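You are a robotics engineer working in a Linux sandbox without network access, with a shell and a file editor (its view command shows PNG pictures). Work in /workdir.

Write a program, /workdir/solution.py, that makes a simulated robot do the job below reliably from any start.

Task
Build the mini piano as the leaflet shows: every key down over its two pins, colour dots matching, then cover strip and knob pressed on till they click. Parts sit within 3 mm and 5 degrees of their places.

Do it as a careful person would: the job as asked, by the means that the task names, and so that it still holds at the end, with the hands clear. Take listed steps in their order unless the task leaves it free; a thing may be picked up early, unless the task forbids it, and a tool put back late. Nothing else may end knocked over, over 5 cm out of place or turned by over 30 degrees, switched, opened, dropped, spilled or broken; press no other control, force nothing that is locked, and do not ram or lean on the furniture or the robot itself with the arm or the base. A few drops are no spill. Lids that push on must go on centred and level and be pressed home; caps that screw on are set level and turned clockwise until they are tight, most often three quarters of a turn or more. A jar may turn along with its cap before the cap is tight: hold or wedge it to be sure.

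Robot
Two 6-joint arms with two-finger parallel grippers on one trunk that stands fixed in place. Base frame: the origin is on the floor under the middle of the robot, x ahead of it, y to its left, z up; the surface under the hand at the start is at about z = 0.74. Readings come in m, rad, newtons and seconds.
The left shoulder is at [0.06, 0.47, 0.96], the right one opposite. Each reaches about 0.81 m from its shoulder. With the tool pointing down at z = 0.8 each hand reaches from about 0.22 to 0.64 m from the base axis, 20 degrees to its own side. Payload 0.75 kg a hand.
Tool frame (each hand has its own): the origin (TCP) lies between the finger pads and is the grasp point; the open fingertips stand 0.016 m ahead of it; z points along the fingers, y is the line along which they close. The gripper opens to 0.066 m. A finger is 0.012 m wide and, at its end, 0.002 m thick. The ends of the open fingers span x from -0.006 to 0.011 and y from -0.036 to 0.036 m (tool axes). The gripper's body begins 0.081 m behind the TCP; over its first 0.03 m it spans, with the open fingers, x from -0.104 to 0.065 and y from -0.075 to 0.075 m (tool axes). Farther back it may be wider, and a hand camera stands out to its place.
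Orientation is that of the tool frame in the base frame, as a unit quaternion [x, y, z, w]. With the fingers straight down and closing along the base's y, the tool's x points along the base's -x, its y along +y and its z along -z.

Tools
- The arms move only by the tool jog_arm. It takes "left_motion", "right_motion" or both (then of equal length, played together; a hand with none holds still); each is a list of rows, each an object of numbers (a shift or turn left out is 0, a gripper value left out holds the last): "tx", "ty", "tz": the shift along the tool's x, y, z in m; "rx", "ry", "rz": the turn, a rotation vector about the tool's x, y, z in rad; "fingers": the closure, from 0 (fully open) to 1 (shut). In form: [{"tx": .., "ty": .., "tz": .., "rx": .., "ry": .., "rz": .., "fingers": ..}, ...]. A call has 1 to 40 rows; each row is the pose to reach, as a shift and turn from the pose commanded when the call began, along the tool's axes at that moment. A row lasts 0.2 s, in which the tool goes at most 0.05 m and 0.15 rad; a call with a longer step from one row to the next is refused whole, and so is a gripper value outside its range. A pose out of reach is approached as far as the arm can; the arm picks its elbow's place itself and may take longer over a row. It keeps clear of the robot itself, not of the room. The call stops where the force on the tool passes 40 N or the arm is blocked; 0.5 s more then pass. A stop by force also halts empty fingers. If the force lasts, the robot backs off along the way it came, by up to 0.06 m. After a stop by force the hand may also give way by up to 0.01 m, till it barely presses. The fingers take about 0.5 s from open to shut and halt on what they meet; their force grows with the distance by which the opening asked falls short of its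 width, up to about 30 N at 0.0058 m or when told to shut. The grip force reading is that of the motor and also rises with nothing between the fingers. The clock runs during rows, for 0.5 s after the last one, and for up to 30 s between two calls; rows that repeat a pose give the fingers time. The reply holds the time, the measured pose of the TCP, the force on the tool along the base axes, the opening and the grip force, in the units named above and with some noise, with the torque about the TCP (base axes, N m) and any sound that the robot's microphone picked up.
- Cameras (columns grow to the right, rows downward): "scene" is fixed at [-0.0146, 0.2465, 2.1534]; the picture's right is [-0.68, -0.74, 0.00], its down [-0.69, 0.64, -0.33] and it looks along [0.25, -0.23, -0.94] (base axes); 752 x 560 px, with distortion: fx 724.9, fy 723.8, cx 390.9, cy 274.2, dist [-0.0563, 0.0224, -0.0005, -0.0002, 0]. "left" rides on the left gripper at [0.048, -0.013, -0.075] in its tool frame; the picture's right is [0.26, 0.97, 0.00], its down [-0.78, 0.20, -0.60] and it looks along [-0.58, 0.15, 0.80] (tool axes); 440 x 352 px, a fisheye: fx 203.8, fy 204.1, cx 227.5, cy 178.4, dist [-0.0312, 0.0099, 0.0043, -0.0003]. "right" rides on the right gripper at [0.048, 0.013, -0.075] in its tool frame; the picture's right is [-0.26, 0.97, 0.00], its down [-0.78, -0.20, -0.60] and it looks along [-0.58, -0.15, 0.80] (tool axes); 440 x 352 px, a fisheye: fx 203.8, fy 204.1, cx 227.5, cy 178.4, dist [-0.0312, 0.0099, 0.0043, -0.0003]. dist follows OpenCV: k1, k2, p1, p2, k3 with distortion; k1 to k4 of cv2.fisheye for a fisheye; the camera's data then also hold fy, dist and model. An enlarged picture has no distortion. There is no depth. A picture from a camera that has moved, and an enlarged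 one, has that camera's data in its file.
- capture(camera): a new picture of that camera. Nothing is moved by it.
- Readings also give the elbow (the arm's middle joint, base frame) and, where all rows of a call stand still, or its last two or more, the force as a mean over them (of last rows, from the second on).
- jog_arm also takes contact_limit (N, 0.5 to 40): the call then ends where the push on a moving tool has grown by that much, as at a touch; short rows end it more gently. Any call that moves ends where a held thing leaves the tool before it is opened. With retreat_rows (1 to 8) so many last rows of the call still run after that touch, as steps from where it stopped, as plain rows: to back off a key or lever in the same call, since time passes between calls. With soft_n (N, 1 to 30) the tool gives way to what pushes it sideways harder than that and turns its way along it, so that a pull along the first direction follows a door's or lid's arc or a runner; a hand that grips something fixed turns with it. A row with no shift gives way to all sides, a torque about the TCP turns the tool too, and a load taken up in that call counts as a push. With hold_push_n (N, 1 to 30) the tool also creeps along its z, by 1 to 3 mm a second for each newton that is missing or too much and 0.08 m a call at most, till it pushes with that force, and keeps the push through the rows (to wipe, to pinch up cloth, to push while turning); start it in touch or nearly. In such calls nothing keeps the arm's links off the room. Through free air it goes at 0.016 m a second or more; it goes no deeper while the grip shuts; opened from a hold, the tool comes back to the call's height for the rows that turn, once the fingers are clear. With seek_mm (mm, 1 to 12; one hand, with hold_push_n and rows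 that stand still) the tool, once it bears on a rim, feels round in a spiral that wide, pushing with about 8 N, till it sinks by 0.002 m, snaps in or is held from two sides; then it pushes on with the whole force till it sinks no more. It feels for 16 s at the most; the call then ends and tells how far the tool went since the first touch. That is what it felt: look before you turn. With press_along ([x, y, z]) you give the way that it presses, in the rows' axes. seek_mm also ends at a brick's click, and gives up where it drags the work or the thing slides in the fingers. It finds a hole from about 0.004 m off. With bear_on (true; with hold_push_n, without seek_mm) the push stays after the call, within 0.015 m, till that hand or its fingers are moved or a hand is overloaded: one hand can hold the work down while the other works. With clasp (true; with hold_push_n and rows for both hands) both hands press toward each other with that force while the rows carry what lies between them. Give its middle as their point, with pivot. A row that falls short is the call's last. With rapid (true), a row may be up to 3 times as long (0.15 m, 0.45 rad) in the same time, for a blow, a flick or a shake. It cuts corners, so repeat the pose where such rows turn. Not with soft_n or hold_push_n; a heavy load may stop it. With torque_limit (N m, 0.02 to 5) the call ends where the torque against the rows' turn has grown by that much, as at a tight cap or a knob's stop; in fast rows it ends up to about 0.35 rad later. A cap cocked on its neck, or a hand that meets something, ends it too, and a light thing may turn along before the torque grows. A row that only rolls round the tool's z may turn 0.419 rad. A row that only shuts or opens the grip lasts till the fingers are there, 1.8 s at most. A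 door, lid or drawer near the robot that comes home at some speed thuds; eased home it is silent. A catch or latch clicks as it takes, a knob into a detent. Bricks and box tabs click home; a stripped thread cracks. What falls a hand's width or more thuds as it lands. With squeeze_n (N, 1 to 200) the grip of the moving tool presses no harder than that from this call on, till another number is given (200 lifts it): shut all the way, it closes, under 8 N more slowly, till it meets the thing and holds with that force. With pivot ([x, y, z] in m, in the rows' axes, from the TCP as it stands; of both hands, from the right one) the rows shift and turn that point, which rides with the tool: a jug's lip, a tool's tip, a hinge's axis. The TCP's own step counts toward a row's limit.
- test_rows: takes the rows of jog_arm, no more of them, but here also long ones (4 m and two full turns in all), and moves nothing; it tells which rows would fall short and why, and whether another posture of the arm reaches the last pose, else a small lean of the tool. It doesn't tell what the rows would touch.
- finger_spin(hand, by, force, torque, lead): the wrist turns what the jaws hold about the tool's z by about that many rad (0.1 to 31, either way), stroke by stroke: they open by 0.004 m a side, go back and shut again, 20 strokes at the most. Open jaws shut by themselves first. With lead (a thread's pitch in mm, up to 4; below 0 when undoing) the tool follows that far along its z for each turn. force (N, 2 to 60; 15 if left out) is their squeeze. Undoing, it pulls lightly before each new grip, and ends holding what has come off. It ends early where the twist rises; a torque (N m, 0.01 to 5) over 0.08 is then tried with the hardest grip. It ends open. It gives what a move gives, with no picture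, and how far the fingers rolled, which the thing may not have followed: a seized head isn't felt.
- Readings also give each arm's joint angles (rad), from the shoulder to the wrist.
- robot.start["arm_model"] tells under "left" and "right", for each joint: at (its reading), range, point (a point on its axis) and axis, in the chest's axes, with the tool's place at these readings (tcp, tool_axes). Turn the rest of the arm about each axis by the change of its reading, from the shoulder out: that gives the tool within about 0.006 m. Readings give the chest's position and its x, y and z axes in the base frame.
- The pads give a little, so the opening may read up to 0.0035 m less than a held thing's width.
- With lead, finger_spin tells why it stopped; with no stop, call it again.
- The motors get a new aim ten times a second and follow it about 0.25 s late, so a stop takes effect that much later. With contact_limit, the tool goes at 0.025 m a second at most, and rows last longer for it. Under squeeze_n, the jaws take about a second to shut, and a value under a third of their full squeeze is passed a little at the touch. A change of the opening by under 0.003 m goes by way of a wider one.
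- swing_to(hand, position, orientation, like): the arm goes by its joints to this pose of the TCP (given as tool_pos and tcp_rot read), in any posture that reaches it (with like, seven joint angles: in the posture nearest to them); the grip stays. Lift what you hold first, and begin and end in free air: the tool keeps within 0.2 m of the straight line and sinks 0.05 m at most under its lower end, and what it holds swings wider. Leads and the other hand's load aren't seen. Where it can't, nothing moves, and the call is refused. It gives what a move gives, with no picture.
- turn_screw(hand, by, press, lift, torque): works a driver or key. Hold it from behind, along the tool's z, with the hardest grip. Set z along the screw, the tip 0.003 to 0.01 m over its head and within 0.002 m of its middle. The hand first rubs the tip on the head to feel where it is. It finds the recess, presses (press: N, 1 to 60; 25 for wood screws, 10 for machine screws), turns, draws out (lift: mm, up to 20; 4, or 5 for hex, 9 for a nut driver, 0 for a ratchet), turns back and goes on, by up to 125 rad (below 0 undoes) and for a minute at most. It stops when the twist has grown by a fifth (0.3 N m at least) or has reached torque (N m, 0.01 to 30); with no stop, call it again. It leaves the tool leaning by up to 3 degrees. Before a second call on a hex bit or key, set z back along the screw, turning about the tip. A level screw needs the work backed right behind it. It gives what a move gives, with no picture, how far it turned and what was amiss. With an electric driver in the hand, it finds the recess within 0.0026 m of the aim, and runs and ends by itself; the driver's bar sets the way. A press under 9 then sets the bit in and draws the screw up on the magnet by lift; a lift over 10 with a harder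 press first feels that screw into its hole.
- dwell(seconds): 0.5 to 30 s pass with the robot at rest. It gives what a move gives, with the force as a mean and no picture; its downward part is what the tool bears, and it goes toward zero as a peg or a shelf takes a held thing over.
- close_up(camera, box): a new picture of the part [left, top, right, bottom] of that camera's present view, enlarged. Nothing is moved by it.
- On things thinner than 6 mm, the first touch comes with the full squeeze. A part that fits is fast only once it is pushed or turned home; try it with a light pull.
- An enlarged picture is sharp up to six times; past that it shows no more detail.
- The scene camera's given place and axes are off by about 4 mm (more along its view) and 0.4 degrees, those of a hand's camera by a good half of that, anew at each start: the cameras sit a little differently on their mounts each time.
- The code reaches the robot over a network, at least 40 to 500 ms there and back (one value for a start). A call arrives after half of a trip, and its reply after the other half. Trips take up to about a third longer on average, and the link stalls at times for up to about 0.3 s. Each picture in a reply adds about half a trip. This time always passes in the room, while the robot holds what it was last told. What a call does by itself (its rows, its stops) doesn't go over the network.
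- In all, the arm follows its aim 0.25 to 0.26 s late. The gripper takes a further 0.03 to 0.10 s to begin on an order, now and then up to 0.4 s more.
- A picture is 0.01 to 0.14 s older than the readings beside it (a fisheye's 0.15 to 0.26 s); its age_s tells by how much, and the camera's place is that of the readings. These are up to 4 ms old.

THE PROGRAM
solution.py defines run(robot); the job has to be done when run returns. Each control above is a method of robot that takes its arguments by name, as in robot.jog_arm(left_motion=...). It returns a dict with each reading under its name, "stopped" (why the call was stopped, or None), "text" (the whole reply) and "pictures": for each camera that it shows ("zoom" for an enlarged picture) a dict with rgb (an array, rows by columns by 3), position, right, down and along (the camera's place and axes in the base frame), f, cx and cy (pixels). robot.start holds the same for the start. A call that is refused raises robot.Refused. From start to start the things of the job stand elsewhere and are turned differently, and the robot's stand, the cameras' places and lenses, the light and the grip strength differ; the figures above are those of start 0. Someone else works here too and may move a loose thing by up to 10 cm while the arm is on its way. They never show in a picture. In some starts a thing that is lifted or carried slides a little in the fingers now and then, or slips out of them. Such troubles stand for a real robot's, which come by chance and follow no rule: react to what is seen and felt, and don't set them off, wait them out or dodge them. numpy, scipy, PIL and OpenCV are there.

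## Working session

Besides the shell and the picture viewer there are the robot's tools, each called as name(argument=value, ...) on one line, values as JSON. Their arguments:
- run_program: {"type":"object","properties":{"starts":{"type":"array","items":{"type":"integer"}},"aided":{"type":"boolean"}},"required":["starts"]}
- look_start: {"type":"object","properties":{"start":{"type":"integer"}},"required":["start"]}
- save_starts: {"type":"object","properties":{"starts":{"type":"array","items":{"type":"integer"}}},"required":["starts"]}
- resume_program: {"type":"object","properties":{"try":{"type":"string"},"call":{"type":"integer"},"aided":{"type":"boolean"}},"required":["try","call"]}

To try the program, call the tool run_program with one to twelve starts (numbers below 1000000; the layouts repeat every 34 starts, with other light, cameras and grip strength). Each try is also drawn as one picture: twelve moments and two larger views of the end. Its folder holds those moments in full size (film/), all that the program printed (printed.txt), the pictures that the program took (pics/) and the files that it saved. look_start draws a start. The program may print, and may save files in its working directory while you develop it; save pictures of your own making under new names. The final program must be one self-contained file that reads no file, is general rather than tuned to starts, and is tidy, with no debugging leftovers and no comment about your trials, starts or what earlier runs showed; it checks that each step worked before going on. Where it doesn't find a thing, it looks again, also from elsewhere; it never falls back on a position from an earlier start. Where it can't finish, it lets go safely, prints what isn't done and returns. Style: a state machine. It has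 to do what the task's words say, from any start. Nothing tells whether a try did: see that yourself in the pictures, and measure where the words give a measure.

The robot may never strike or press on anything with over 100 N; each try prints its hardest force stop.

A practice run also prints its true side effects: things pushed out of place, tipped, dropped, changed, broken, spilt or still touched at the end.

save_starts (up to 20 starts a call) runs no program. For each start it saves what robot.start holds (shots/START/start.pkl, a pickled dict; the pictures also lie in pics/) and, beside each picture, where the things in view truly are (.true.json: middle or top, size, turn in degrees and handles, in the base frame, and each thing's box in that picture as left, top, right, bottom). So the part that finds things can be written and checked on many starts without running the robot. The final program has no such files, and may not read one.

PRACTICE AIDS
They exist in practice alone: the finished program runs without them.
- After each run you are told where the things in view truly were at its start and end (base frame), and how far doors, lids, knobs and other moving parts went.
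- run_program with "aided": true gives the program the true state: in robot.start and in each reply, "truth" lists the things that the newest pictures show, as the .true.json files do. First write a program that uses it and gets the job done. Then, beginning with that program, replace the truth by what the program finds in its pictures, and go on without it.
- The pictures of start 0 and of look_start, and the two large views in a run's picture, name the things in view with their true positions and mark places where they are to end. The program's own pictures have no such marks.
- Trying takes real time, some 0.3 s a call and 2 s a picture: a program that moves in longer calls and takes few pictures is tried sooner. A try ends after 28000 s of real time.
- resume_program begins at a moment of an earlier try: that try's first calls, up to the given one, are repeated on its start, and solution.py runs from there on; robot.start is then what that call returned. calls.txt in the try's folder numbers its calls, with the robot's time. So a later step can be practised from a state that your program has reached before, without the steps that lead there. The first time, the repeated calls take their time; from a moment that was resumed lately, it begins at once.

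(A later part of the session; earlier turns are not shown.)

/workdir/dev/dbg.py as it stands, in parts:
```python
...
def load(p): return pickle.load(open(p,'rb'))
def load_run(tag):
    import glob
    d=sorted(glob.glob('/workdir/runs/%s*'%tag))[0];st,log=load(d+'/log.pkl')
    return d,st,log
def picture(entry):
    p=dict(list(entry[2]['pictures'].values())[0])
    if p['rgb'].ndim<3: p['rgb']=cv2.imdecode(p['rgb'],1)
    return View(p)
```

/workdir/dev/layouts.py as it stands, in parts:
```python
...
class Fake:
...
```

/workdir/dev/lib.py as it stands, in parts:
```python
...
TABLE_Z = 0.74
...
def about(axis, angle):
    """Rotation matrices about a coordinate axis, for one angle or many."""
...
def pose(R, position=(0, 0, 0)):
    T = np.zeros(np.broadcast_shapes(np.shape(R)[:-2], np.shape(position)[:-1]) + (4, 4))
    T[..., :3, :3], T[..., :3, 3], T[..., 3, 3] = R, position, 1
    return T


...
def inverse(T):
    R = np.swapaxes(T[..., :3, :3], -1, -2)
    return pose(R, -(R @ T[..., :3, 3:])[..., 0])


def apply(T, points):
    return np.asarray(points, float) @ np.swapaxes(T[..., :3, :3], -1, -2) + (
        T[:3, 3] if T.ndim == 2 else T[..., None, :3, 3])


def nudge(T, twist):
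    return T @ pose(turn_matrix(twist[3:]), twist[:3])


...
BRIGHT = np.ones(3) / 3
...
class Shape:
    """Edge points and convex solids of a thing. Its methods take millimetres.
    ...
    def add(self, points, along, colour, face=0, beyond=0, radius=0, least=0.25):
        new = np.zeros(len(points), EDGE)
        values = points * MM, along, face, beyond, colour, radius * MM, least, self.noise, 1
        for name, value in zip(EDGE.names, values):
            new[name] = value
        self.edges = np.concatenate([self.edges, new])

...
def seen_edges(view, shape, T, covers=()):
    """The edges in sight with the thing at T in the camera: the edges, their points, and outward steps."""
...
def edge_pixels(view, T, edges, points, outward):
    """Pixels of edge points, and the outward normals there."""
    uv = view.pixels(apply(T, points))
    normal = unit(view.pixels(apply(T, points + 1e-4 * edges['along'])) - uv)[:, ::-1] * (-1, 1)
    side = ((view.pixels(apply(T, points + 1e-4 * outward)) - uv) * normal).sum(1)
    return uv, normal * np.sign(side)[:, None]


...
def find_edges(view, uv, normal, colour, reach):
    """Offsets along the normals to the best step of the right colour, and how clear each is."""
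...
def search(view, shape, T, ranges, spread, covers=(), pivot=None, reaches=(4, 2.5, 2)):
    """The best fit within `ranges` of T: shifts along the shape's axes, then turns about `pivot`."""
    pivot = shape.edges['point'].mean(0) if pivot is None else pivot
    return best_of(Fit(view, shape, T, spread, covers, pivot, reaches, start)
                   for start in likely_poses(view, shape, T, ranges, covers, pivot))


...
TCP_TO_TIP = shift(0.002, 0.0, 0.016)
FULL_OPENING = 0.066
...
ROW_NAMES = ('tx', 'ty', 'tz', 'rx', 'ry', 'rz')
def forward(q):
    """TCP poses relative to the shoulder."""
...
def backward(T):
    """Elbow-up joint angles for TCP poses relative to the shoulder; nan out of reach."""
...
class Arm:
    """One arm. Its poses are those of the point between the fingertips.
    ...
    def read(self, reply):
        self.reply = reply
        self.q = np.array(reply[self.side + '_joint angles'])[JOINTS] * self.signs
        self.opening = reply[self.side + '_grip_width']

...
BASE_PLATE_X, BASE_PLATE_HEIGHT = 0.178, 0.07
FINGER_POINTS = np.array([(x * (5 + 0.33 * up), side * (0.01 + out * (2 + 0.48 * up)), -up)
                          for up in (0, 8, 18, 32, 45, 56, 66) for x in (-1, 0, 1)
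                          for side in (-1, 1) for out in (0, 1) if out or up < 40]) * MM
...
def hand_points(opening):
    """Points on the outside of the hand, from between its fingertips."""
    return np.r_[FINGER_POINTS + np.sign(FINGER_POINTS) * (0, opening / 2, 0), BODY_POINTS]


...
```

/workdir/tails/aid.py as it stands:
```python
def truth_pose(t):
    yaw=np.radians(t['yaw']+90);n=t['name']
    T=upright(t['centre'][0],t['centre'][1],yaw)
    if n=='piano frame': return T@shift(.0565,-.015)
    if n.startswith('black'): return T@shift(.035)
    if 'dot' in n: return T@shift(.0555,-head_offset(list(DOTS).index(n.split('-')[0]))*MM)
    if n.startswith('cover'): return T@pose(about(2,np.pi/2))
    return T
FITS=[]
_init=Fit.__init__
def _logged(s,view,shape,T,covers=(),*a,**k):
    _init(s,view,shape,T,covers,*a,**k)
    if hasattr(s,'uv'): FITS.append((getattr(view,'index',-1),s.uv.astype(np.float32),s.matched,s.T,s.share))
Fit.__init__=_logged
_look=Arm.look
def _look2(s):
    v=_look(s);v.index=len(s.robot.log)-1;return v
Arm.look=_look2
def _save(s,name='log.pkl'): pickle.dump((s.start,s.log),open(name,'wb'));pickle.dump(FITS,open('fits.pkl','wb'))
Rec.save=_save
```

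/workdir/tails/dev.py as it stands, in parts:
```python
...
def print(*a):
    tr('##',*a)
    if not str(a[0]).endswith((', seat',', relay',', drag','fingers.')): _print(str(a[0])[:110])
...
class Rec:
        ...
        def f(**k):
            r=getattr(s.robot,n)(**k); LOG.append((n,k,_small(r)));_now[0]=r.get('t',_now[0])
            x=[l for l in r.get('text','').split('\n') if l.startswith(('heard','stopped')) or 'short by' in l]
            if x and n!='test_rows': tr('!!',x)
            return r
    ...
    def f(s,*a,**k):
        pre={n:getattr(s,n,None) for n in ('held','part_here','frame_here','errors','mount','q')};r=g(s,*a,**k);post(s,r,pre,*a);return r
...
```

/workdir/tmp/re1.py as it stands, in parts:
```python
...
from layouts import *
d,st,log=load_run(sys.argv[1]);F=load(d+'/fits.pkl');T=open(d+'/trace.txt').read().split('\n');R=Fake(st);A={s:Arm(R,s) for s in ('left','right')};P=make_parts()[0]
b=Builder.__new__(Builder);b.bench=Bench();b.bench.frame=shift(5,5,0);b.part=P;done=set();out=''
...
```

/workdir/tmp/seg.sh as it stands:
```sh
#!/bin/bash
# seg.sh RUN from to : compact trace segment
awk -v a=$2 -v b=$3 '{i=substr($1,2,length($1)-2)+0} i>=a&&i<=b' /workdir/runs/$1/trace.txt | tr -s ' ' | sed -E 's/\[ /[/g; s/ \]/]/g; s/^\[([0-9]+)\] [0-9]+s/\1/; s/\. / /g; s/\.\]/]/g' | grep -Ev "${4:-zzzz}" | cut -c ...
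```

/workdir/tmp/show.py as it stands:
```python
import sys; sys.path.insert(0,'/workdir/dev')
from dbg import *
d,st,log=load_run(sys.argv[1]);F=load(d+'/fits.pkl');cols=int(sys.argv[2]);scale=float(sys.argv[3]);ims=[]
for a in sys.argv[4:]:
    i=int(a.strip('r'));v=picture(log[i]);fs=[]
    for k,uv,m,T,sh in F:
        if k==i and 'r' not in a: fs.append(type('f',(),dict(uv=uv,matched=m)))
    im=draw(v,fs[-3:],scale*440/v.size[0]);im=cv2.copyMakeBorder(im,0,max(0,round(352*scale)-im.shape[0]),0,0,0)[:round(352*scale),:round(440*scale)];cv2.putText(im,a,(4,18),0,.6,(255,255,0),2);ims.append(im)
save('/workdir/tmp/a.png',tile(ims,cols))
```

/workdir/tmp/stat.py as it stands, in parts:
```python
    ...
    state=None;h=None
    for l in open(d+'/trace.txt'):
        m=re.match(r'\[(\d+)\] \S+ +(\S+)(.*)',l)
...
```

View /workdir/tmp/a.png

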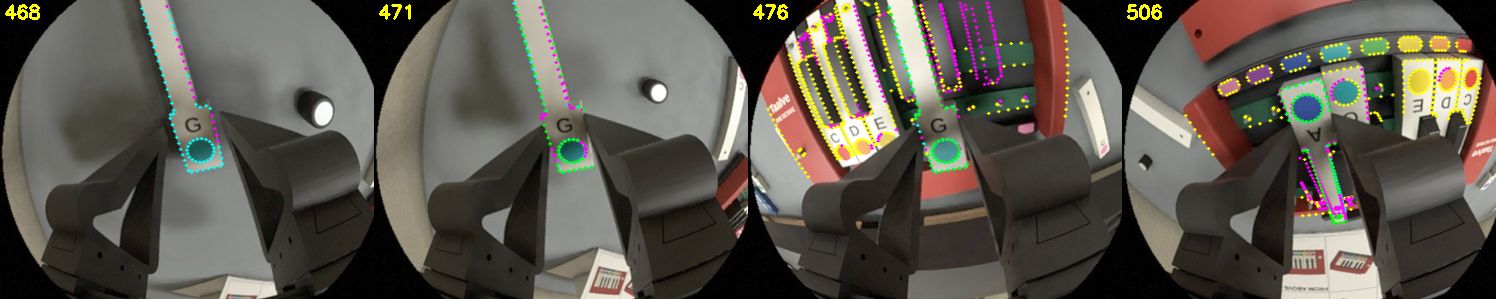

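```bash
cd /workdir; export OMP_NUM_THREADS=1; cat > tmp/body.py <<'E'
import sys,re; sys.path.insert(0,'/workdir/dev')
from layouts import *
for tag in sys.argv[1:]:
    d,st,log=load_run(tag);R=Fake(st);A={s:Arm(R,s) for s in ('left','right')};C={}
    for i,(n,k,r) in enumerate(log):
        if n=='swing_to': a=A[k['hand']];C[a.side]=inverse(a.shoulder)@pose(Rotation.from_quat(k['orientation']).as_matrix(),k['position']);a.read(r)
        if n=='jog_arm':
            s=[s for s in A if s+'_motion' in k][0];a=A[s]
            Ts=np.array([nudge(C[s],np.array([w[x] for x in ROW_NAMES])) for w in k[s+'_motion']]);C[s]=Ts[-1];a.read(r)
            if 'short by' in r['text']:
                m=re.search(r'row (\d+) \(.*short by (\S+) m',r['text']);T=a.shoulder@Ts[int(m[1])-1]@TCP_TO_TIP;P=apply(T,hand_points(FULL_OPENING));c=np.maximum(P[:,0]-BASE_PLATE_X,P[:,2]-TABLE_Z-BASE_PLATE_HEIGHT)
                print(tag,i,s,'row',m[1],'of',len(Ts),m[2],'tip',T[:3,3]*1e3,'x',T[:3,0]*10,'z',T[:3,2]*10,'q',backward(Ts[int(m[1])-1]),'room %.0f'%(c.min()*1e3),hand_points(FULL_OPENING)[c.argmin()]*1e3,P[c.argmin()]*1e3)
                C[s]=forward(a.q)
E
python3 tmp/body.py 019_start7 019_start0 019_start28 | tr -s ' '; python3 - <<'E'
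import pickle
st,log=pickle.load(open('/workdir/runs/019_start7/log.pkl','rb'));print(log[331][2]['text'][-420:])
E
```

```text
019_start7 331 left row 4 of 9 0.004 tip [297.7 159. 757.5] x [ 9.6 -0.8 2.8] z [ 2.8 -0.2 -9.6] q [-1.1 0.4 2.1 0.5 0.5 1.7] room 23 [-105. 25. -110.] [164.4 143.7 833.2]
019_start7 343 left row 4 of 8 0.006 tip [299.7 156.7 755. ] x [ 9.6 -0.7 2.9] z [ 2.9 -0.2 -9.6] q [-1.1 0.4 2.1 0.5 0.5 1.7] room 20 [-105. 25. -110.] [166.1 141.4 830.3]
019_start7 355 left row 5 of 9 0.007 tip [298.2 160.6 752.9] x [ 9.6 -0.7 2.8] z [ 2.8 -0.1 -9.6] q [-1.1 0.4 2.1 0.5 0.5 1.7] room 19 [-105. 25. -110.] [165. 144.6 828.8]
019_start7 367 left row 4 of 8 0.008 tip [298.7 161.8 753.2] x [ 9.6 -0.7 2.8] z [ 2.8 -0.1 -9.6] q [-1. 0.4 2.1 0.5 0.5 1.7] room 19 [-105. 25. -110.] [165.5 145.7 829. ]
019_start0 52 right row 3 of 9 0.008 tip [310.9 111.1 763.5] x [9.1 1.7 3.7] z [ 3.5 1. -9.3] q [ 1.3 1.1 0.7 -0.4 1.1 -1.9] room 16 [-105. 25. -110.] [180.8 57.4 826.2]
019_start0 64 right row 3 of 10 0.004 tip [309.6 112.5 768.1] x [9.1 1.7 3.7] z [ 3.5 1.1 -9.3] q [ 1.3 1.1 0.7 -0.3 1.1 -1.9] room 21 [-105. 25. -110.] [179.6 58.2 830.6]
019_start28 279 right row 7 of 10 0.005 tip [278.6 112. 755. ] x [6.2 7.2 2.9] z [ 2.1 2. -9.6] q [ 1.3 1. 0.9 -0.2 0.9 -2.7] room 19 [-105. -25. -110.] [171.2 30.1 829.1]
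019_start28 291 right row 6 of 10 0.003 tip [278.8 111.2 757.3] x [6.3 7.2 2.9] z [ 2.1 2. -9.6] q [ 1.3 1. 1. -0.2 0.9 -2.7] room 20 [-26.8 -66.7 -66. ] [198.1 122.4 811. ]
 [-0.008, 1.0, 0.001, 0.007]
right_wrist_force: [3.0, -0.3, -0.8]
right_moment: [-0.01, -0.02, 0.0]
right_grip_width: 0.066
right_grip_force: 0.1
right_joint angles: [-0.042, -0.349, 0.0, 2.082, 0.002, 1.395, -0.058]
right_elbow: [0.0125, -0.4698, 1.2617]
left joints allow a turn about the tool's z of: [1.222, -4.712]
chest position: [-0.0, -0.0, 0.9602]
chest axes: [[1.0, 0.0, 0.0], [0.0, 1.0, 0.0], [0.0, 0.0, 1.0]]
```

```bash
cd /workdir; export OMP_NUM_THREADS=1; cat > tmp/body2.py <<'E'
import sys,re,glob,os; sys.path.insert(0,'/workdir/dev')
from layouts import *
out=[];HP=hand_points(FULL_OPENING);nf=len(FINGER_POINTS)
for d in sorted(sum([glob.glob('/workdir/runs/%s*'%t) for t in sys.argv[1:]],[])):
    d,st,log=load_run(os.path.basename(d));R=Fake(st);A={s:Arm(R,s) for s in ('left','right')};C={}
    for i,(n,k,r) in enumerate(log):
        if n=='swing_to': a=A[k['hand']];C[a.side]=inverse(a.shoulder)@pose(Rotation.from_quat(k['orientation']).as_matrix(),k['position']);a.read(r)
        if n=='jog_arm':
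            s=[s for s in A if s+'_motion' in k][0];a=A[s]
            Ts=np.array([nudge(C[s],np.array([w[x] for x in ROW_NAMES])) for w in k[s+'_motion']]);C[s]=Ts[-1];a.read(r)
            if 'short by' in r['text']:
                m=re.search(r'row (\d+) \(.*short by (\S+) m',r['text']);Ts=Ts[:int(m[1])-1];C[s]=forward(a.q)
            P=apply(a.shoulder@Ts@TCP_TO_TIP,HP);c=np.maximum(P[...,0]-BASE_PLATE_X,P[...,2]-TABLE_Z-BASE_PLATE_HEIGHT)
            for nm,sl in (('finger',slice(0,nf)),('rail',slice(nf,nf+10)),('d405',slice(nf+13,nf+25))):
                cc=c[:,sl];j=np.unravel_index(cc.argmin(),cc.shape);out.append((nm,cc.min()*1e3,d[-8:],i,HP[sl][j[1]]*1e3,P[:,sl][j]*1e3,'short' in r['text']))
for nm in ('finger','rail','d405'):
    last=None
    for o in sorted([o for o in out if o[0]==nm],key=lambda o:o[1])[:60]:
        if last is None or (o[2],o[3]//10) not in last:
            last=(last or [])+[(o[2],o[3]//10)]
            if len(last)<8: print(nm,'%.0f'%o[1],*o[2:])
E
python3 tmp/body2.py 019 017 | tr -s ' '
```

```text
finger 6 9_start0 362 [-19.9 -56.6 -45. ] [183.9 115. 809.5] False
finger 8 9_start0 370 [-19.9 -56.6 -45. ] [186.1 113.5 810.9] False
finger 9 9_start0 521 [ 26.8 66.7 -66. ] [ 184.2 -374.4 818.5] False
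finger 11 9_start0 646 [ 23.5 61.9 -56. ] [ 189.4 -181.3 813.6] False
finger 14 9_start0 358 [ 0. -35. 0.] [191.8 99.9 824. ] False
finger 15 9_start0 519 [ 19.9 56.6 -45. ] [ 193.4 -379.1 820.8] False
finger 18 _start28 292 [-26.8 -66.7 -66. ] [196.4 117.8 806.6] False
rail 16 _start28 208 [ 30. 75. -90.] [194.2 121.5 816.2] False
rail 20 _start28 292 [-25. -75. -90.] [186.5 120.2 829.9] False
rail 20 _start28 280 [-25. -75. -90.] [187.4 121. 830.4] False
rail 24 _start10 510 [-25. -75. -90.] [201.1 -25.1 834. ] False
rail 25 _start28 210 [ 30. 75. -90.] [196.4 125.4 834.6] False
rail 25 _start28 279 [-25. -75. -90.] [187.8 124.9 834.9] True
rail 27 9_start4 167 [-25. 75. -90.] [205.2 117.9 833.7] False
d405 20 _start28 292 [-105. -25. -110.] [170. 25.2 829.6] False
d405 20 _start28 280 [-105. -25. -110.] [170.7 26. 829.7] False
d405 22 _start28 279 [-105. -25. -110.] [171.2 29.9 832.1] True
d405 22 9_start0 52 [-105. 25. -110.] [180.7 57.3 832.2] True
d405 23 9_start0 65 [-105. 25. -110.] [179.8 56.8 833. ] False
d405 23 9_start7 355 [-105. 25. -110.] [165. 144.4 833.2] True
d405 24 9_start7 367 [-105. 25. -110.] [165.4 145.8 833.8] True
```

```bash
cd /workdir; tmp/seg.sh 019_start7 260 291 'cal|frame' | cut -c1-60 | tr '\n' ';'; echo; tmp/seg.sh 019_start7 374 376;  tmp/seg.sh 019_start7 404 426 'load|rival'| cut -c1-110; tmp/seg.sh 019_start28 0 60 'cal|tips|sight|load' | cut -c1-60 | tr '\n' ';'
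```

```text
260 rival 8:1 0.79:0.71 [0.7 -0.2 3.3 -0.7 -57.4 -5.9];260 ## The black key is not down on its seat.;260 -> choose;260 -> survey;263 meas 520 0.30 [291.4 346.2];264 meas 520 0.56 [516.2 -214.5];265 meas 520 0.21 [448.5 -210.3];266 meas 520 0.20 [539 415.4];266 unfound ['black key'];269 meas 520 0.29 [351.2 337.4];270 meas 520 0.56 [230.1 -590.1];271 meas 520 0.35 [524.4 -209.5];272 meas 520 0.21 [541.1 412.9];272 unfound ['black key'];274 meas 520 0.59 [237.4 -276.6];274 meas 520 0.44 [470.8 -642];274 meas 520 0.36 [316.9 -630.3];274 meas 520 0.36 [394.9 -212.1];274 unfound ['black key'];276 meas 520 0.40 [678.4 -634.4];276 meas 520 0.34 [600.6 -632.9];276 meas 520 0.41 [458.1 -632.9];276 meas 520 0.42 [797.2 -635.1];276 unfound ['black key'];278 meas 520 0.23 [239.9 -245.2];278 meas 520 0.27 [818.2 -329.3];278 meas 520 0.27 [235.7 -563.3];278 meas 520 0.50 [750.2 -311.7];278 unfound ['black key'];280 meas 520 0.51 [521.5 -199.3];280 meas 520 0.34 [894.1 -348.4];280 meas 520 0.50 [760.6 -318.6];280 meas 520 0.53 [378.5 -451];280 unfound ['black key'];282 meas 520 0.46 [286.1 144.4];282 meas 520 0.50 [315.3 80.7];282 meas 520 0.32 [256 16.6];282 unfound ['black key'];284 meas 520 0.55 [640.1 221.2];284 meas 520 0.39 [597.5 -600];284 meas 520 0.63 [880.4 -314.2];284 meas 520 0.38 [487.5 -219.4];284 unfound ['black key'];287 meas 520 0.34 [236.9 48.4];287 meas 520 0.18 [454.3 47.4];287 meas 520 0.17 [400 48.6];287 meas 520 0.54 [295.1 357.7];287 unfound ['black key'];289 meas 520 0.26 [538.6 404.6];289 meas 520 0.13 [518 48.5];289 meas 520 0.60 [544.6 455];289 meas 520 0.26 [552.6 397.5];289 unfound ['black key'];291 meas 520 0.24 [243.6 271.1];291 meas 520 0.50 [385.2 56.5];291 meas 520 0.20 [260.4 311];291 meas 520 0.72 [357.8 348.8];291 unfound [];291 -> choose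;291 ## black key: left arm, relay;291 -> approach cost 5.1 grip [-28 0 6.6] z [-1.2 0 -9.9] x ;
374 meas 107 1.00 [385.2 166.2]
374 unfound []
374 -> choose
374 ## DEV skip red key
374 ## orange key: right arm, seat
374 -> approach cost 0.1 grip [-94 0 9.6] z [1.2 0 -9.9] x -1.0 src [664.6 -423.6] goal [509 -37.6]
376 sight 1.00/109 [3 2 1.3 -0.1 0.7 -0.4] tip [-5.2 -1.8 58.8]
376 cal 1.00 [3 2 1.3 -0.1 0.7 -0.4] -> [2.3 1.6 1.2 -0.5 0.7 -0.5]
376 -> grasp
404 frame 0.75/875 [-0.3 -0.7 -0.8 -1.9 2.6 -0.7]
404 -> choose
404 ## yellow key: left arm, relay
404 -> approach cost 10.5 grip [-62 0 5.5] z [-2.8 -0 -9.6] x 1.0 src [574.3 250.2] goal [584.7 349.1]
407 sight 1.00/103 [-2.3 -0.3 0.1 -0.1 -0.8 4.3] tip [4.2 0 56.1]
407 cal 1.00 [-2.3 -0.3 0.1 -0.1 -0.8 4.3] -> [-2 -0.4 0.1 -0.3 -1 4.4]
407 -> grasp
409 sight 1.00/86 [0 0 0.7 -0.1 0.5 -1.4] tip [-1.3 -0.5 22.3]
411 sight 0.92/93 [-0.6 0.4 1 0.2 2.9 0] tip [3.5 -0.8 -1.8]
413 sight 0.92/89 [-0.1 -0.7 -0.1 0.2 1.1 0] tip [-0.9 -1.1 1.7]
415 sight 0.93/91 [-0.1 -0.3 -1.1 0.3 0.6 0.6] tip [-0.1 -0.2 1.5]
418 -> set_down
425 -> check_spot
426 sight 1.00/101 [0.3 1.3 1.2 -0.3 -1.3 1.9] tip [0.4 -0.1 58.1]
426 -> choose
426 ## yellow key: left arm, relay
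426 -> approach cost 10.1 grip [-62 0 4.6] z [-1.2 -0 -9.9] x 1.0 src [586.6 348.8] goal [584.7 349.1]
5 meas 734 0.96 [459.8 -145.8];6 meas 107 0.13 [439.2 -379.7];7 meas 109 0.97 [231.8 43.7];8 meas 109 1.00 [637.1 -420.9];9 meas 109 0.99 [359.4 -560];10 meas 107 0.21 [600 -260.2];11 meas 108 0.29 [294.7 -248.6];12 meas 224 0.92 [262.4 -122];13 meas 48 1.00 [248.8 -273.2];14 meas 520 0.83 [573.1 -319.9];15 meas 520 0.43 [310 -77.1];16 meas 520 0.91 [576.7 -173.2];17 meas 520 0.16 [212.1 -585.9];18 meas 520 0.21 [208.5 141];19 meas 520 0.30 [576.1 -314.7];20 meas 520 0.87 [576.8 -173.4];21 meas 520 0.16 [286.1 -655.4];22 meas 520 0.12 [226.1 5];23 meas 520 0.13 [332.6 -220.7];24 meas 520 0.18 [599.5 -263.6];25 meas 520 0.20 [407.5 -655.7];25 unfound ['black key', 'black key', 'black key', 'red key';28 meas 107 0.11 [439.1 -380.9];29 meas 107 0.21 [599.6 -259.2];30 meas 108 0.26 [290.3 -254.4];31 meas 520 0.49 [566.6 -164.7];32 meas 520 0.42 [516.4 -250.9];33 meas 520 0.40 [310.1 -66.3];34 meas 520 0.38 [573.8 -319.2];35 meas 520 0.16 [211.9 -588.7];36 meas 520 0.82 [573.4 -320.2];37 meas 520 0.18 [213.5 79.1];38 meas 520 0.21 [208.5 137.8];38 unfound ['black key', 'black key', 'red key', 'yellow key;50 meas 107 1.00 [607.2 236];50 meas 108 1.00 [568 85.9];50 meas 107 1.00 [453.7 295.1];50 meas 107 0.22 [641.4 96.3];50 meas 520 0.85 [571.7 135.6];50 meas 520 0.94 [457.2 23.1];50 unfound ['green key', 'pink key'];52 meas 108 1.00 [331.9 231];52 unfound ['pink key'];54 unfound ['pink key'];
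```

```bash
cd /workdir; export OMP_NUM_THREADS=1; tmp/seg.sh 019_start7 292 326 'cal|frame|rival|meas' | cut -c1-70 | tr '\n' ';' | cut -c1-900; python3 tmp/show.py 019_start7 4 .85 291 293 295 260
```

```text
293 sight 0.50/149 [-1.4 0.8 -1.2 0.5 0 -1.6] tip [2.8 -2.4 62.6];293 unfound ['black key'];293 -> survey;299 unfound ['black key'];305 unfound ['black key'];307 unfound ['black key'];309 unfound ['black key'];311 unfound ['black key'];313 unfound ['black key'];315 unfound ['black key'];317 unfound ['black key'];320 unfound ['black key'];322 unfound ['black key'];324 unfound ['black key'];326 unfound [];326 -> choose;326 ## DEV skip black key;326 ## red key: left arm, seat;326 -> approach cost 0.6 grip [-94 -4.7 10.5] z [2.8 -0 -9.6] x 1.0 sr;
```

View /workdir/tmp/a.png

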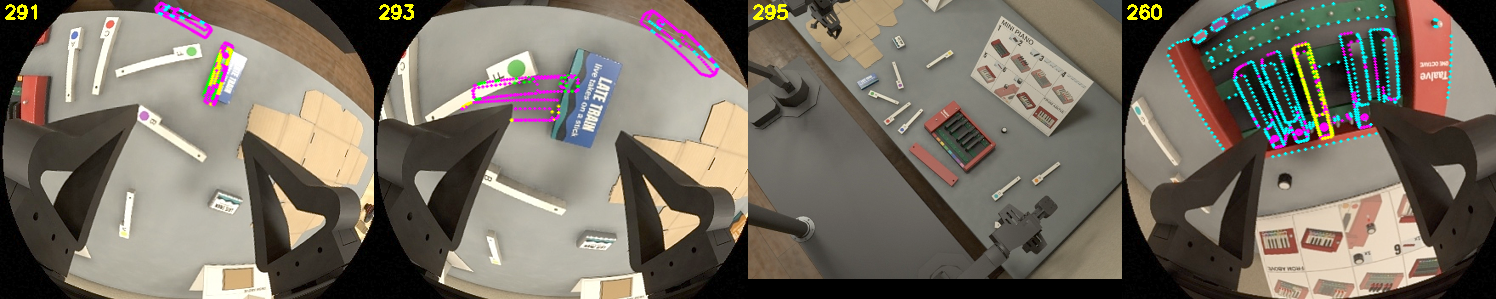

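```bash
cd /workdir; export OMP_NUM_THREADS=1; cat > tmp/knob.py <<'E'
import sys,re,glob,os; sys.path.insert(0,'/workdir/dev')
from layouts import *
for d in sorted(glob.glob('/workdir/runs/019*')):
    L=open(d+'/trace.txt').read()
    if 'knob: ' not in L: continue
    d,st,log=load_run(os.path.basename(d));F=load(d+'/fits.pkl');o=''
    for m in list(re.finditer(r'\[(\d+)\] \S+ +(sight|load) (\S+)/',L[L.index('knob: '):]))[:9]:
        i=int(m[1]);v=picture(log[i]);T=[f for f in F if f[0]==i][0][3]
        if float(m[3])<.8: continue
        s=Shape();R=about(2,np.arange(36)*2*np.pi/36);s.add(10.8*R[...,0],-R[...,1],-BRIGHT,face=R[...,0],least=.3)
        e,p,out=seen_edges(v,s,T)
        if len(e)<3: o+=' -';continue
        uv,n=edge_pixels(v,T,e,p,out);off,c=find_edges(v,uv,n,e['colour'],4);k=c>.5
        if k.sum()>2: o+=' %s%.1f(%d)'%(m[2][0],np.median(off[k]),k.sum())
    print(d[-8:],o)
E
python3 tmp/knob.py
```

```text
9_start0 
_start10  -
_start28  - -
9_start4  l-2.6(3)
9_start7 
```

```bash
cd /workdir && ls && wc -l src/*.py
```

```text
build.py
dev
pics
runs
shots
solution.py
src
src_ctx3
start0
tails
tmp
  103 src/10_math.py
   41 src/20_camera.py
  197 src/30_shapes.py
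  112 src/35_parts.py
  146 src/40_tracker.py
   91 src/45_finder.py
  233 src/50_arm.py
   93 src/55_bench.py
  153 src/60_planner.py
  132 src/65_survey.py
   41 src/70_moves.py
  418 src/80_builder.py
 1760 total
```

```bash
cd /workdir && cat src/50_arm.py
```

```text
# ---------------------------------------------------------------- arms

JOINTS = [0, 1, 3, 4, 5, 6]
UPPER_ARM = np.array([0.0595, 0.0, 0.3])
FOREARM = np.array([0.0, 0.0, 0.3])
WRIST_TO_TCP = 0.1998
TCP_TO_TIP = shift(0.002, 0.0, 0.016)
FULL_OPENING = 0.066
JOINT_STEP = np.array([0.08, 0.05, 0.06, 0.14, 0.14, 0.14])
JOINT_SCATTER = np.array([1.2, 3.0, 4.0, 2.0, 3.0, 2.5]) * 1e-3
ROW_NAMES = ('tx', 'ty', 'tz', 'rx', 'ry', 'rz')


def forward(q):
    """TCP poses relative to the shoulder."""
    q = np.moveaxis(np.asarray(q, float), -1, 0)
    upper = about(2, q[0]) @ about(1, q[1])
    fore = upper @ about(1, q[2])
    R = fore @ about(2, q[3]) @ about(1, q[4]) @ about(2, q[5])
    return pose(R, upper @ UPPER_ARM + fore @ FOREARM + R[..., 2] * WRIST_TO_TCP)


def backward(T):
    """Elbow-up joint angles for TCP poses relative to the shoulder; nan out of reach."""
    x, y, z = np.moveaxis(T[..., :3, 3] - T[..., :3, 2] * WRIST_TO_TCP, -1, 0)
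    a, b, crank = np.linalg.norm(UPPER_ARM), FOREARM[2], np.arctan2(UPPER_ARM[0], UPPER_ARM[2])
    with np.errstate(invalid='ignore'):
        bend = np.arccos((x * x + y * y + z * z - a * a - b * b) / (2 * a * b))
    q0 = np.arctan2(y, x)
    q1 = np.arctan2(np.hypot(x, y), z) - np.arctan2(b * np.sin(bend), a + b * np.cos(bend)) - crank
    q2 = bend + crank
    W = about(1, -q1 - q2) @ about(2, -q0) @ T[..., :3, :3]
    return np.stack([q0, q1, q2, np.arctan2(W[..., 1, 2], W[..., 0, 2]),
                     np.arccos(np.clip(W[..., 2, 2], -1, 1)),
                     np.arctan2(W[..., 2, 1], -W[..., 2, 0])], -1)


def route(start, end, pace):
    """Postures, one a row, that take the TCP round the shoulder at an even rate of climb."""
    def at(share):
        q = start + (end - start) * share[:, None]
        T = forward(q)
        polar = np.array([(np.hypot(x, y), np.arctan2(y, x), z) for x, y, z in forward([start, end])[:, :3, 3]])
        radius, angle, z = (polar[0] + (polar[1] - polar[0]) * share[:, None]).T
        T[:, :3, 3] = np.c_[radius * np.cos(angle), radius * np.sin(angle), z]
        change = wrap(backward(T) - q)
        return q + change if np.all(np.abs(change) < 0.6) else q

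    share = np.linspace(0, 1, 17)
    q = at(share)
    T = forward(q)
    steps = np.array([twist_between(a, b) for a, b in zip(T, T[1:])])
    rows = np.max([np.abs(np.diff(q, axis=0) / JOINT_STEP).max(1),
                   np.linalg.norm(steps[:, :3], axis=1) / pace,
                   np.linalg.norm(steps[:, 3:], axis=1) / 0.12], 0)
    rows = np.r_[0, np.cumsum(rows + 1e-9)]
    count = int(rows[-1]) + 2
    ease = np.minimum(1, 0.55 * np.minimum(np.arange(1, count + 1), np.arange(count, 0, -1)))
    return at(np.interp(np.r_[0, np.cumsum(ease)] / ease.sum() * rows[-1], rows, share))


def joint_play(q):
    """Sag of the soft joints under gravity, and half the width of their dead band."""
    reach = np.hypot(*forward(q)[:2, 3])
    fore = reach - (about(1, q[1]) @ UPPER_ARM)[0]
    sag = np.array([0, 2 + 44 * reach, 13 - 28 * fore, 0, 0, 0])
    band = np.array([2.4, 9 + 24 * reach, 1 + 28 * fore, 3, 4.5, 4.5])
    return sag * 1e-3, band * 1e-3


class Arm:
    """One arm. Its poses are those of the point between the fingertips.

    `errors` holds what the readings are off by: six joint angles and the shoulder's place.
    """

    def __init__(self, robot, side):
        self.robot, self.side = robot, side
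        model = robot.start['arm_model'][side]
        mirror = np.sign(model['axis'][0][2])
        self.signs = np.array([mirror, 1, 1, mirror, 1, mirror])
        chest = pose(np.array(robot.start['chest axes']).T, robot.start['chest position'])
        self.shoulder = chest @ shift(*model['point'][1])
        self.limits = np.array(model['range'])[JOINTS]
        tcp = self.shoulder @ forward(np.array(model['at'])[JOINTS] * self.signs)
        self.mount = inverse(tcp @ TCP_TO_TIP) @ View(robot.start['pictures'][side]).T
        self.errors = np.zeros(9)
        self.doubt = np.diag([0.025, 0.02, 0.02, 0.05, 0.04, 0.05, 0.008, 0.008, 0.004]) ** 2
        self.extra_lag = np.zeros((3, 6))
        self.read(robot.start)
        self.command, self.command_known = self.q.copy(), False
        self.calibrated = self.clicked = False

    def read(self, reply):
        self.reply = reply
        self.q = np.array(reply[self.side + '_joint angles'])[JOINTS] * self.signs
        self.opening = reply[self.side + '_grip_width']

    def tip(self, q=None, errors=None):
        q = self.q if q is None else q
        errors = self.errors if errors is None else errors
        return shift(*errors[6:]) @ self.shoulder @ forward(q + errors[:6]) @ TCP_TO_TIP

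    def camera(self):
        return self.tip() @ self.mount

    def solve(self, T):
        base = shift(*self.errors[6:]) @ self.shoulder
        return wrap(backward(inverse(base) @ T @ inverse(TCP_TO_TIP)) - self.errors[:6])

    def allows(self, q, reserve=0.0):
        """Whether postures keep off the joints' ends, the straight elbow and the straight wrist."""
        margin = reserve * np.array([0.03, 0.015, 0.06, 0.03, 0.04, 0.06])
        low = np.maximum(self.limits[:, 0] + 0.01, [-1.6, -9, 0.36, -1.7, 0.2, -9])
        high = np.minimum(self.limits[:, 1] - 0.01, [1.6, 9, 2.8, 1.7, 9, 9])
        return np.all((q > low + margin) & (q < high - margin), -1)

    def look(self):
        return View(self.robot.capture(camera=self.side)['pictures'][self.side])

    def finger_solids(self):
        return finger_shape(self.opening).solids_at(inverse(self.mount))

    def link_solids(self):
        """Solids that hold the whole arm."""
        upper = about(2, self.q[0]) @ about(1, self.q[1])
        elbow, tip = upper @ UPPER_ARM, inverse(self.shoulder) @ self.tip()
        wrist, cube = apply(tip, (0, 0, -0.21)), grid(*[(-0.055, 0.055)] * 3)
        shape = Shape()
        for a, b in ((-0.12 * UP, 0 * UP), (0 * UP, elbow), (elbow, wrist)):
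            shape.solid(np.r_[a + cube, b + cube] / MM)
        shape.solid(apply(tip, hand_points(FULL_OPENING) * 1.1) / MM)
        return shape.solids_at(self.shoulder)

    def find_fingertips(self, view):
        """Corrects the camera's place on the hand."""
        fit = Fit(view, fingertip_shape(self.opening), inverse(self.mount), [0.004] * 3 + [0.002] * 3,
                  reaches=(9, 6, 4, 2.5, 2))
        if fit.share > 0.5:
            self.mount = inverse(fit.T)
        return fit.share > 0.5

    def calibrate(self, fit, true_pose, slack=(0.001, 0.001, 0.001, 0.004, 0.004, 0.004)):
        """Corrects `errors` by a fit of something whose pose is known to within `slack`."""
        noise = np.linalg.inv(fit.information + np.eye(6)) + np.diag(slack) ** 2
        miss = lambda errors: twist_between(true_pose, self.tip(errors=errors) @ self.mount @ fit.T)
        errors = self.errors
        for _ in range(3):
            J = np.stack([miss(errors + step) - miss(errors - step) for step in np.eye(9) * 1e-4], 1) / 2e-4
            gain = self.doubt @ J.T @ np.linalg.inv(J @ self.doubt @ J.T + noise)
            errors = self.errors - gain @ (miss(errors) + J @ (self.errors - errors))
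        self.errors, self.doubt = errors, self.doubt - gain @ J @ self.doubt

    def send(self, commands, opening=None, **options):
        """Plays joint commands, one a row."""
        for first in range(0, len(commands), 40):
            some, origin = commands[first:first + 40], forward(self.command)
            rows = [dict(zip(ROW_NAMES, twist_between(origin, T).tolist())) for T in forward(some)]
            if opening is not None:
                rows[0]['fingers'] = float(np.clip(1 - opening / FULL_OPENING, 0, 1))
            self.read(self.robot.jog_arm(**{self.side + '_motion': rows}, **options))
            self.command = np.array(some[-1])
            self.clicked |= 'snap' in self.reply['text']
            if self.reply['stopped'] or 'short by' in self.reply['text']:
                self.command, self.command_known = self.q.copy(), False
                raise Trouble('the %s arm was stopped: %s' % (self.side, self.reply['stopped'] or 'out of reach'))

    def set_fingers(self, opening, **options):
        self.send([self.command], opening, **options)

    def settle_command(self):
        """An absolute order, in free air, after which the commanded pose is known."""
        q = self.q - joint_play(self.q)[0]
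        T = self.shoulder @ forward(q)
        self.read(self.robot.swing_to(hand=self.side, position=T[:3, 3].tolist(),
                                      orientation=Rotation.from_matrix(T[:3, :3]).as_quat().tolist(),
                                      like=np.insert(q * self.signs, 2, 0).tolist()))
        self.command, self.command_known = q, not self.reply['stopped']

    def move_joints(self, goal, pace=0.04, exact=True, free=True, opening=None):
        """Moves with each joint's command led by its sag and dead band, and ends inside the band.

        In `free` air, what it misses the goal by is learnt for the next moves.
        """
        if free and not self.command_known:
            self.settle_command()
        path = route(self.q, goal, pace)
        ways = np.sign(np.gradient(path, axis=0)).astype(int) * (np.ptp(path, axis=0) > 0.8e-3)
        joints, commands = np.arange(6), []
        for q, way in zip(path, ways):
            sag, band = joint_play(q)
            commands.append(q - sag + way * band - self.extra_lag[way, joints])
        if exact:
            commands += [commands[-1]] * 2 + [goal - sag - self.extra_lag[0]]
        self.send(commands, opening)
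        if exact and free:
            moved = (np.abs(goal - path[0]) > 3e-3) & (way != 0)
            miss = np.clip(self.q - goal, -8e-3, 8e-3) * moved
            self.extra_lag += 0.15 * miss
            self.extra_lag[way, joints] += 0.2 * miss

    def posture(self, T):
        q = self.solve(T)
        if not self.allows(q):
            raise Trouble('a pose is out of the %s arm\'s reach' % self.side)
        return q

    def move(self, T, **how):
        self.move_joints(self.posture(T), **how)

    def trim(self, T, points, **how):
        """Brings points of the hand to where T has them by few joints, as each that moves adds scatter."""
        goal = self.posture(T)
        place = lambda tip: np.r_[(apply(tip, points) * (1, 1, 0.4)).ravel() / np.sqrt(len(points)),
                                  0.025 * twist_between(T, tip)[3:]]
        J = np.stack([place(self.tip(goal + step)) - place(T) for step in np.eye(6) * 1e-4], 1) / 1e-4
        choices = []
        for moving in grid(*[(False, True)] * 6):
            off = (self.q - goal) * ~moving
            off[moving] = -np.linalg.pinv(J[:, moving]) @ J @ off
            choices.append((np.sum((J @ off) ** 2) + np.sum((J * JOINT_SCATTER * moving) ** 2) / 2, off))
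        q = goal + min(choices, key=lambda choice: choice[0])[1]
        self.move_joints(q if self.allows(q) else goal, **how)

    def raised(self, q, height):
        """A posture that much higher, drawn in toward the shoulder as far as that takes."""
        T = self.tip(q)
        inward = unit((self.shoulder[:3, 3] - T[:3, 3]) * (1, 1, 0))
        for back in (0, 0.15, 0.4, 1):
            higher = self.solve(shift(*(UP + back * inward) * height) @ T)
            if self.allows(higher) and np.abs(higher - q).max() < 1:
                return higher
        return q - (0, height / 0.45, 0, 0, 0, 0)
```

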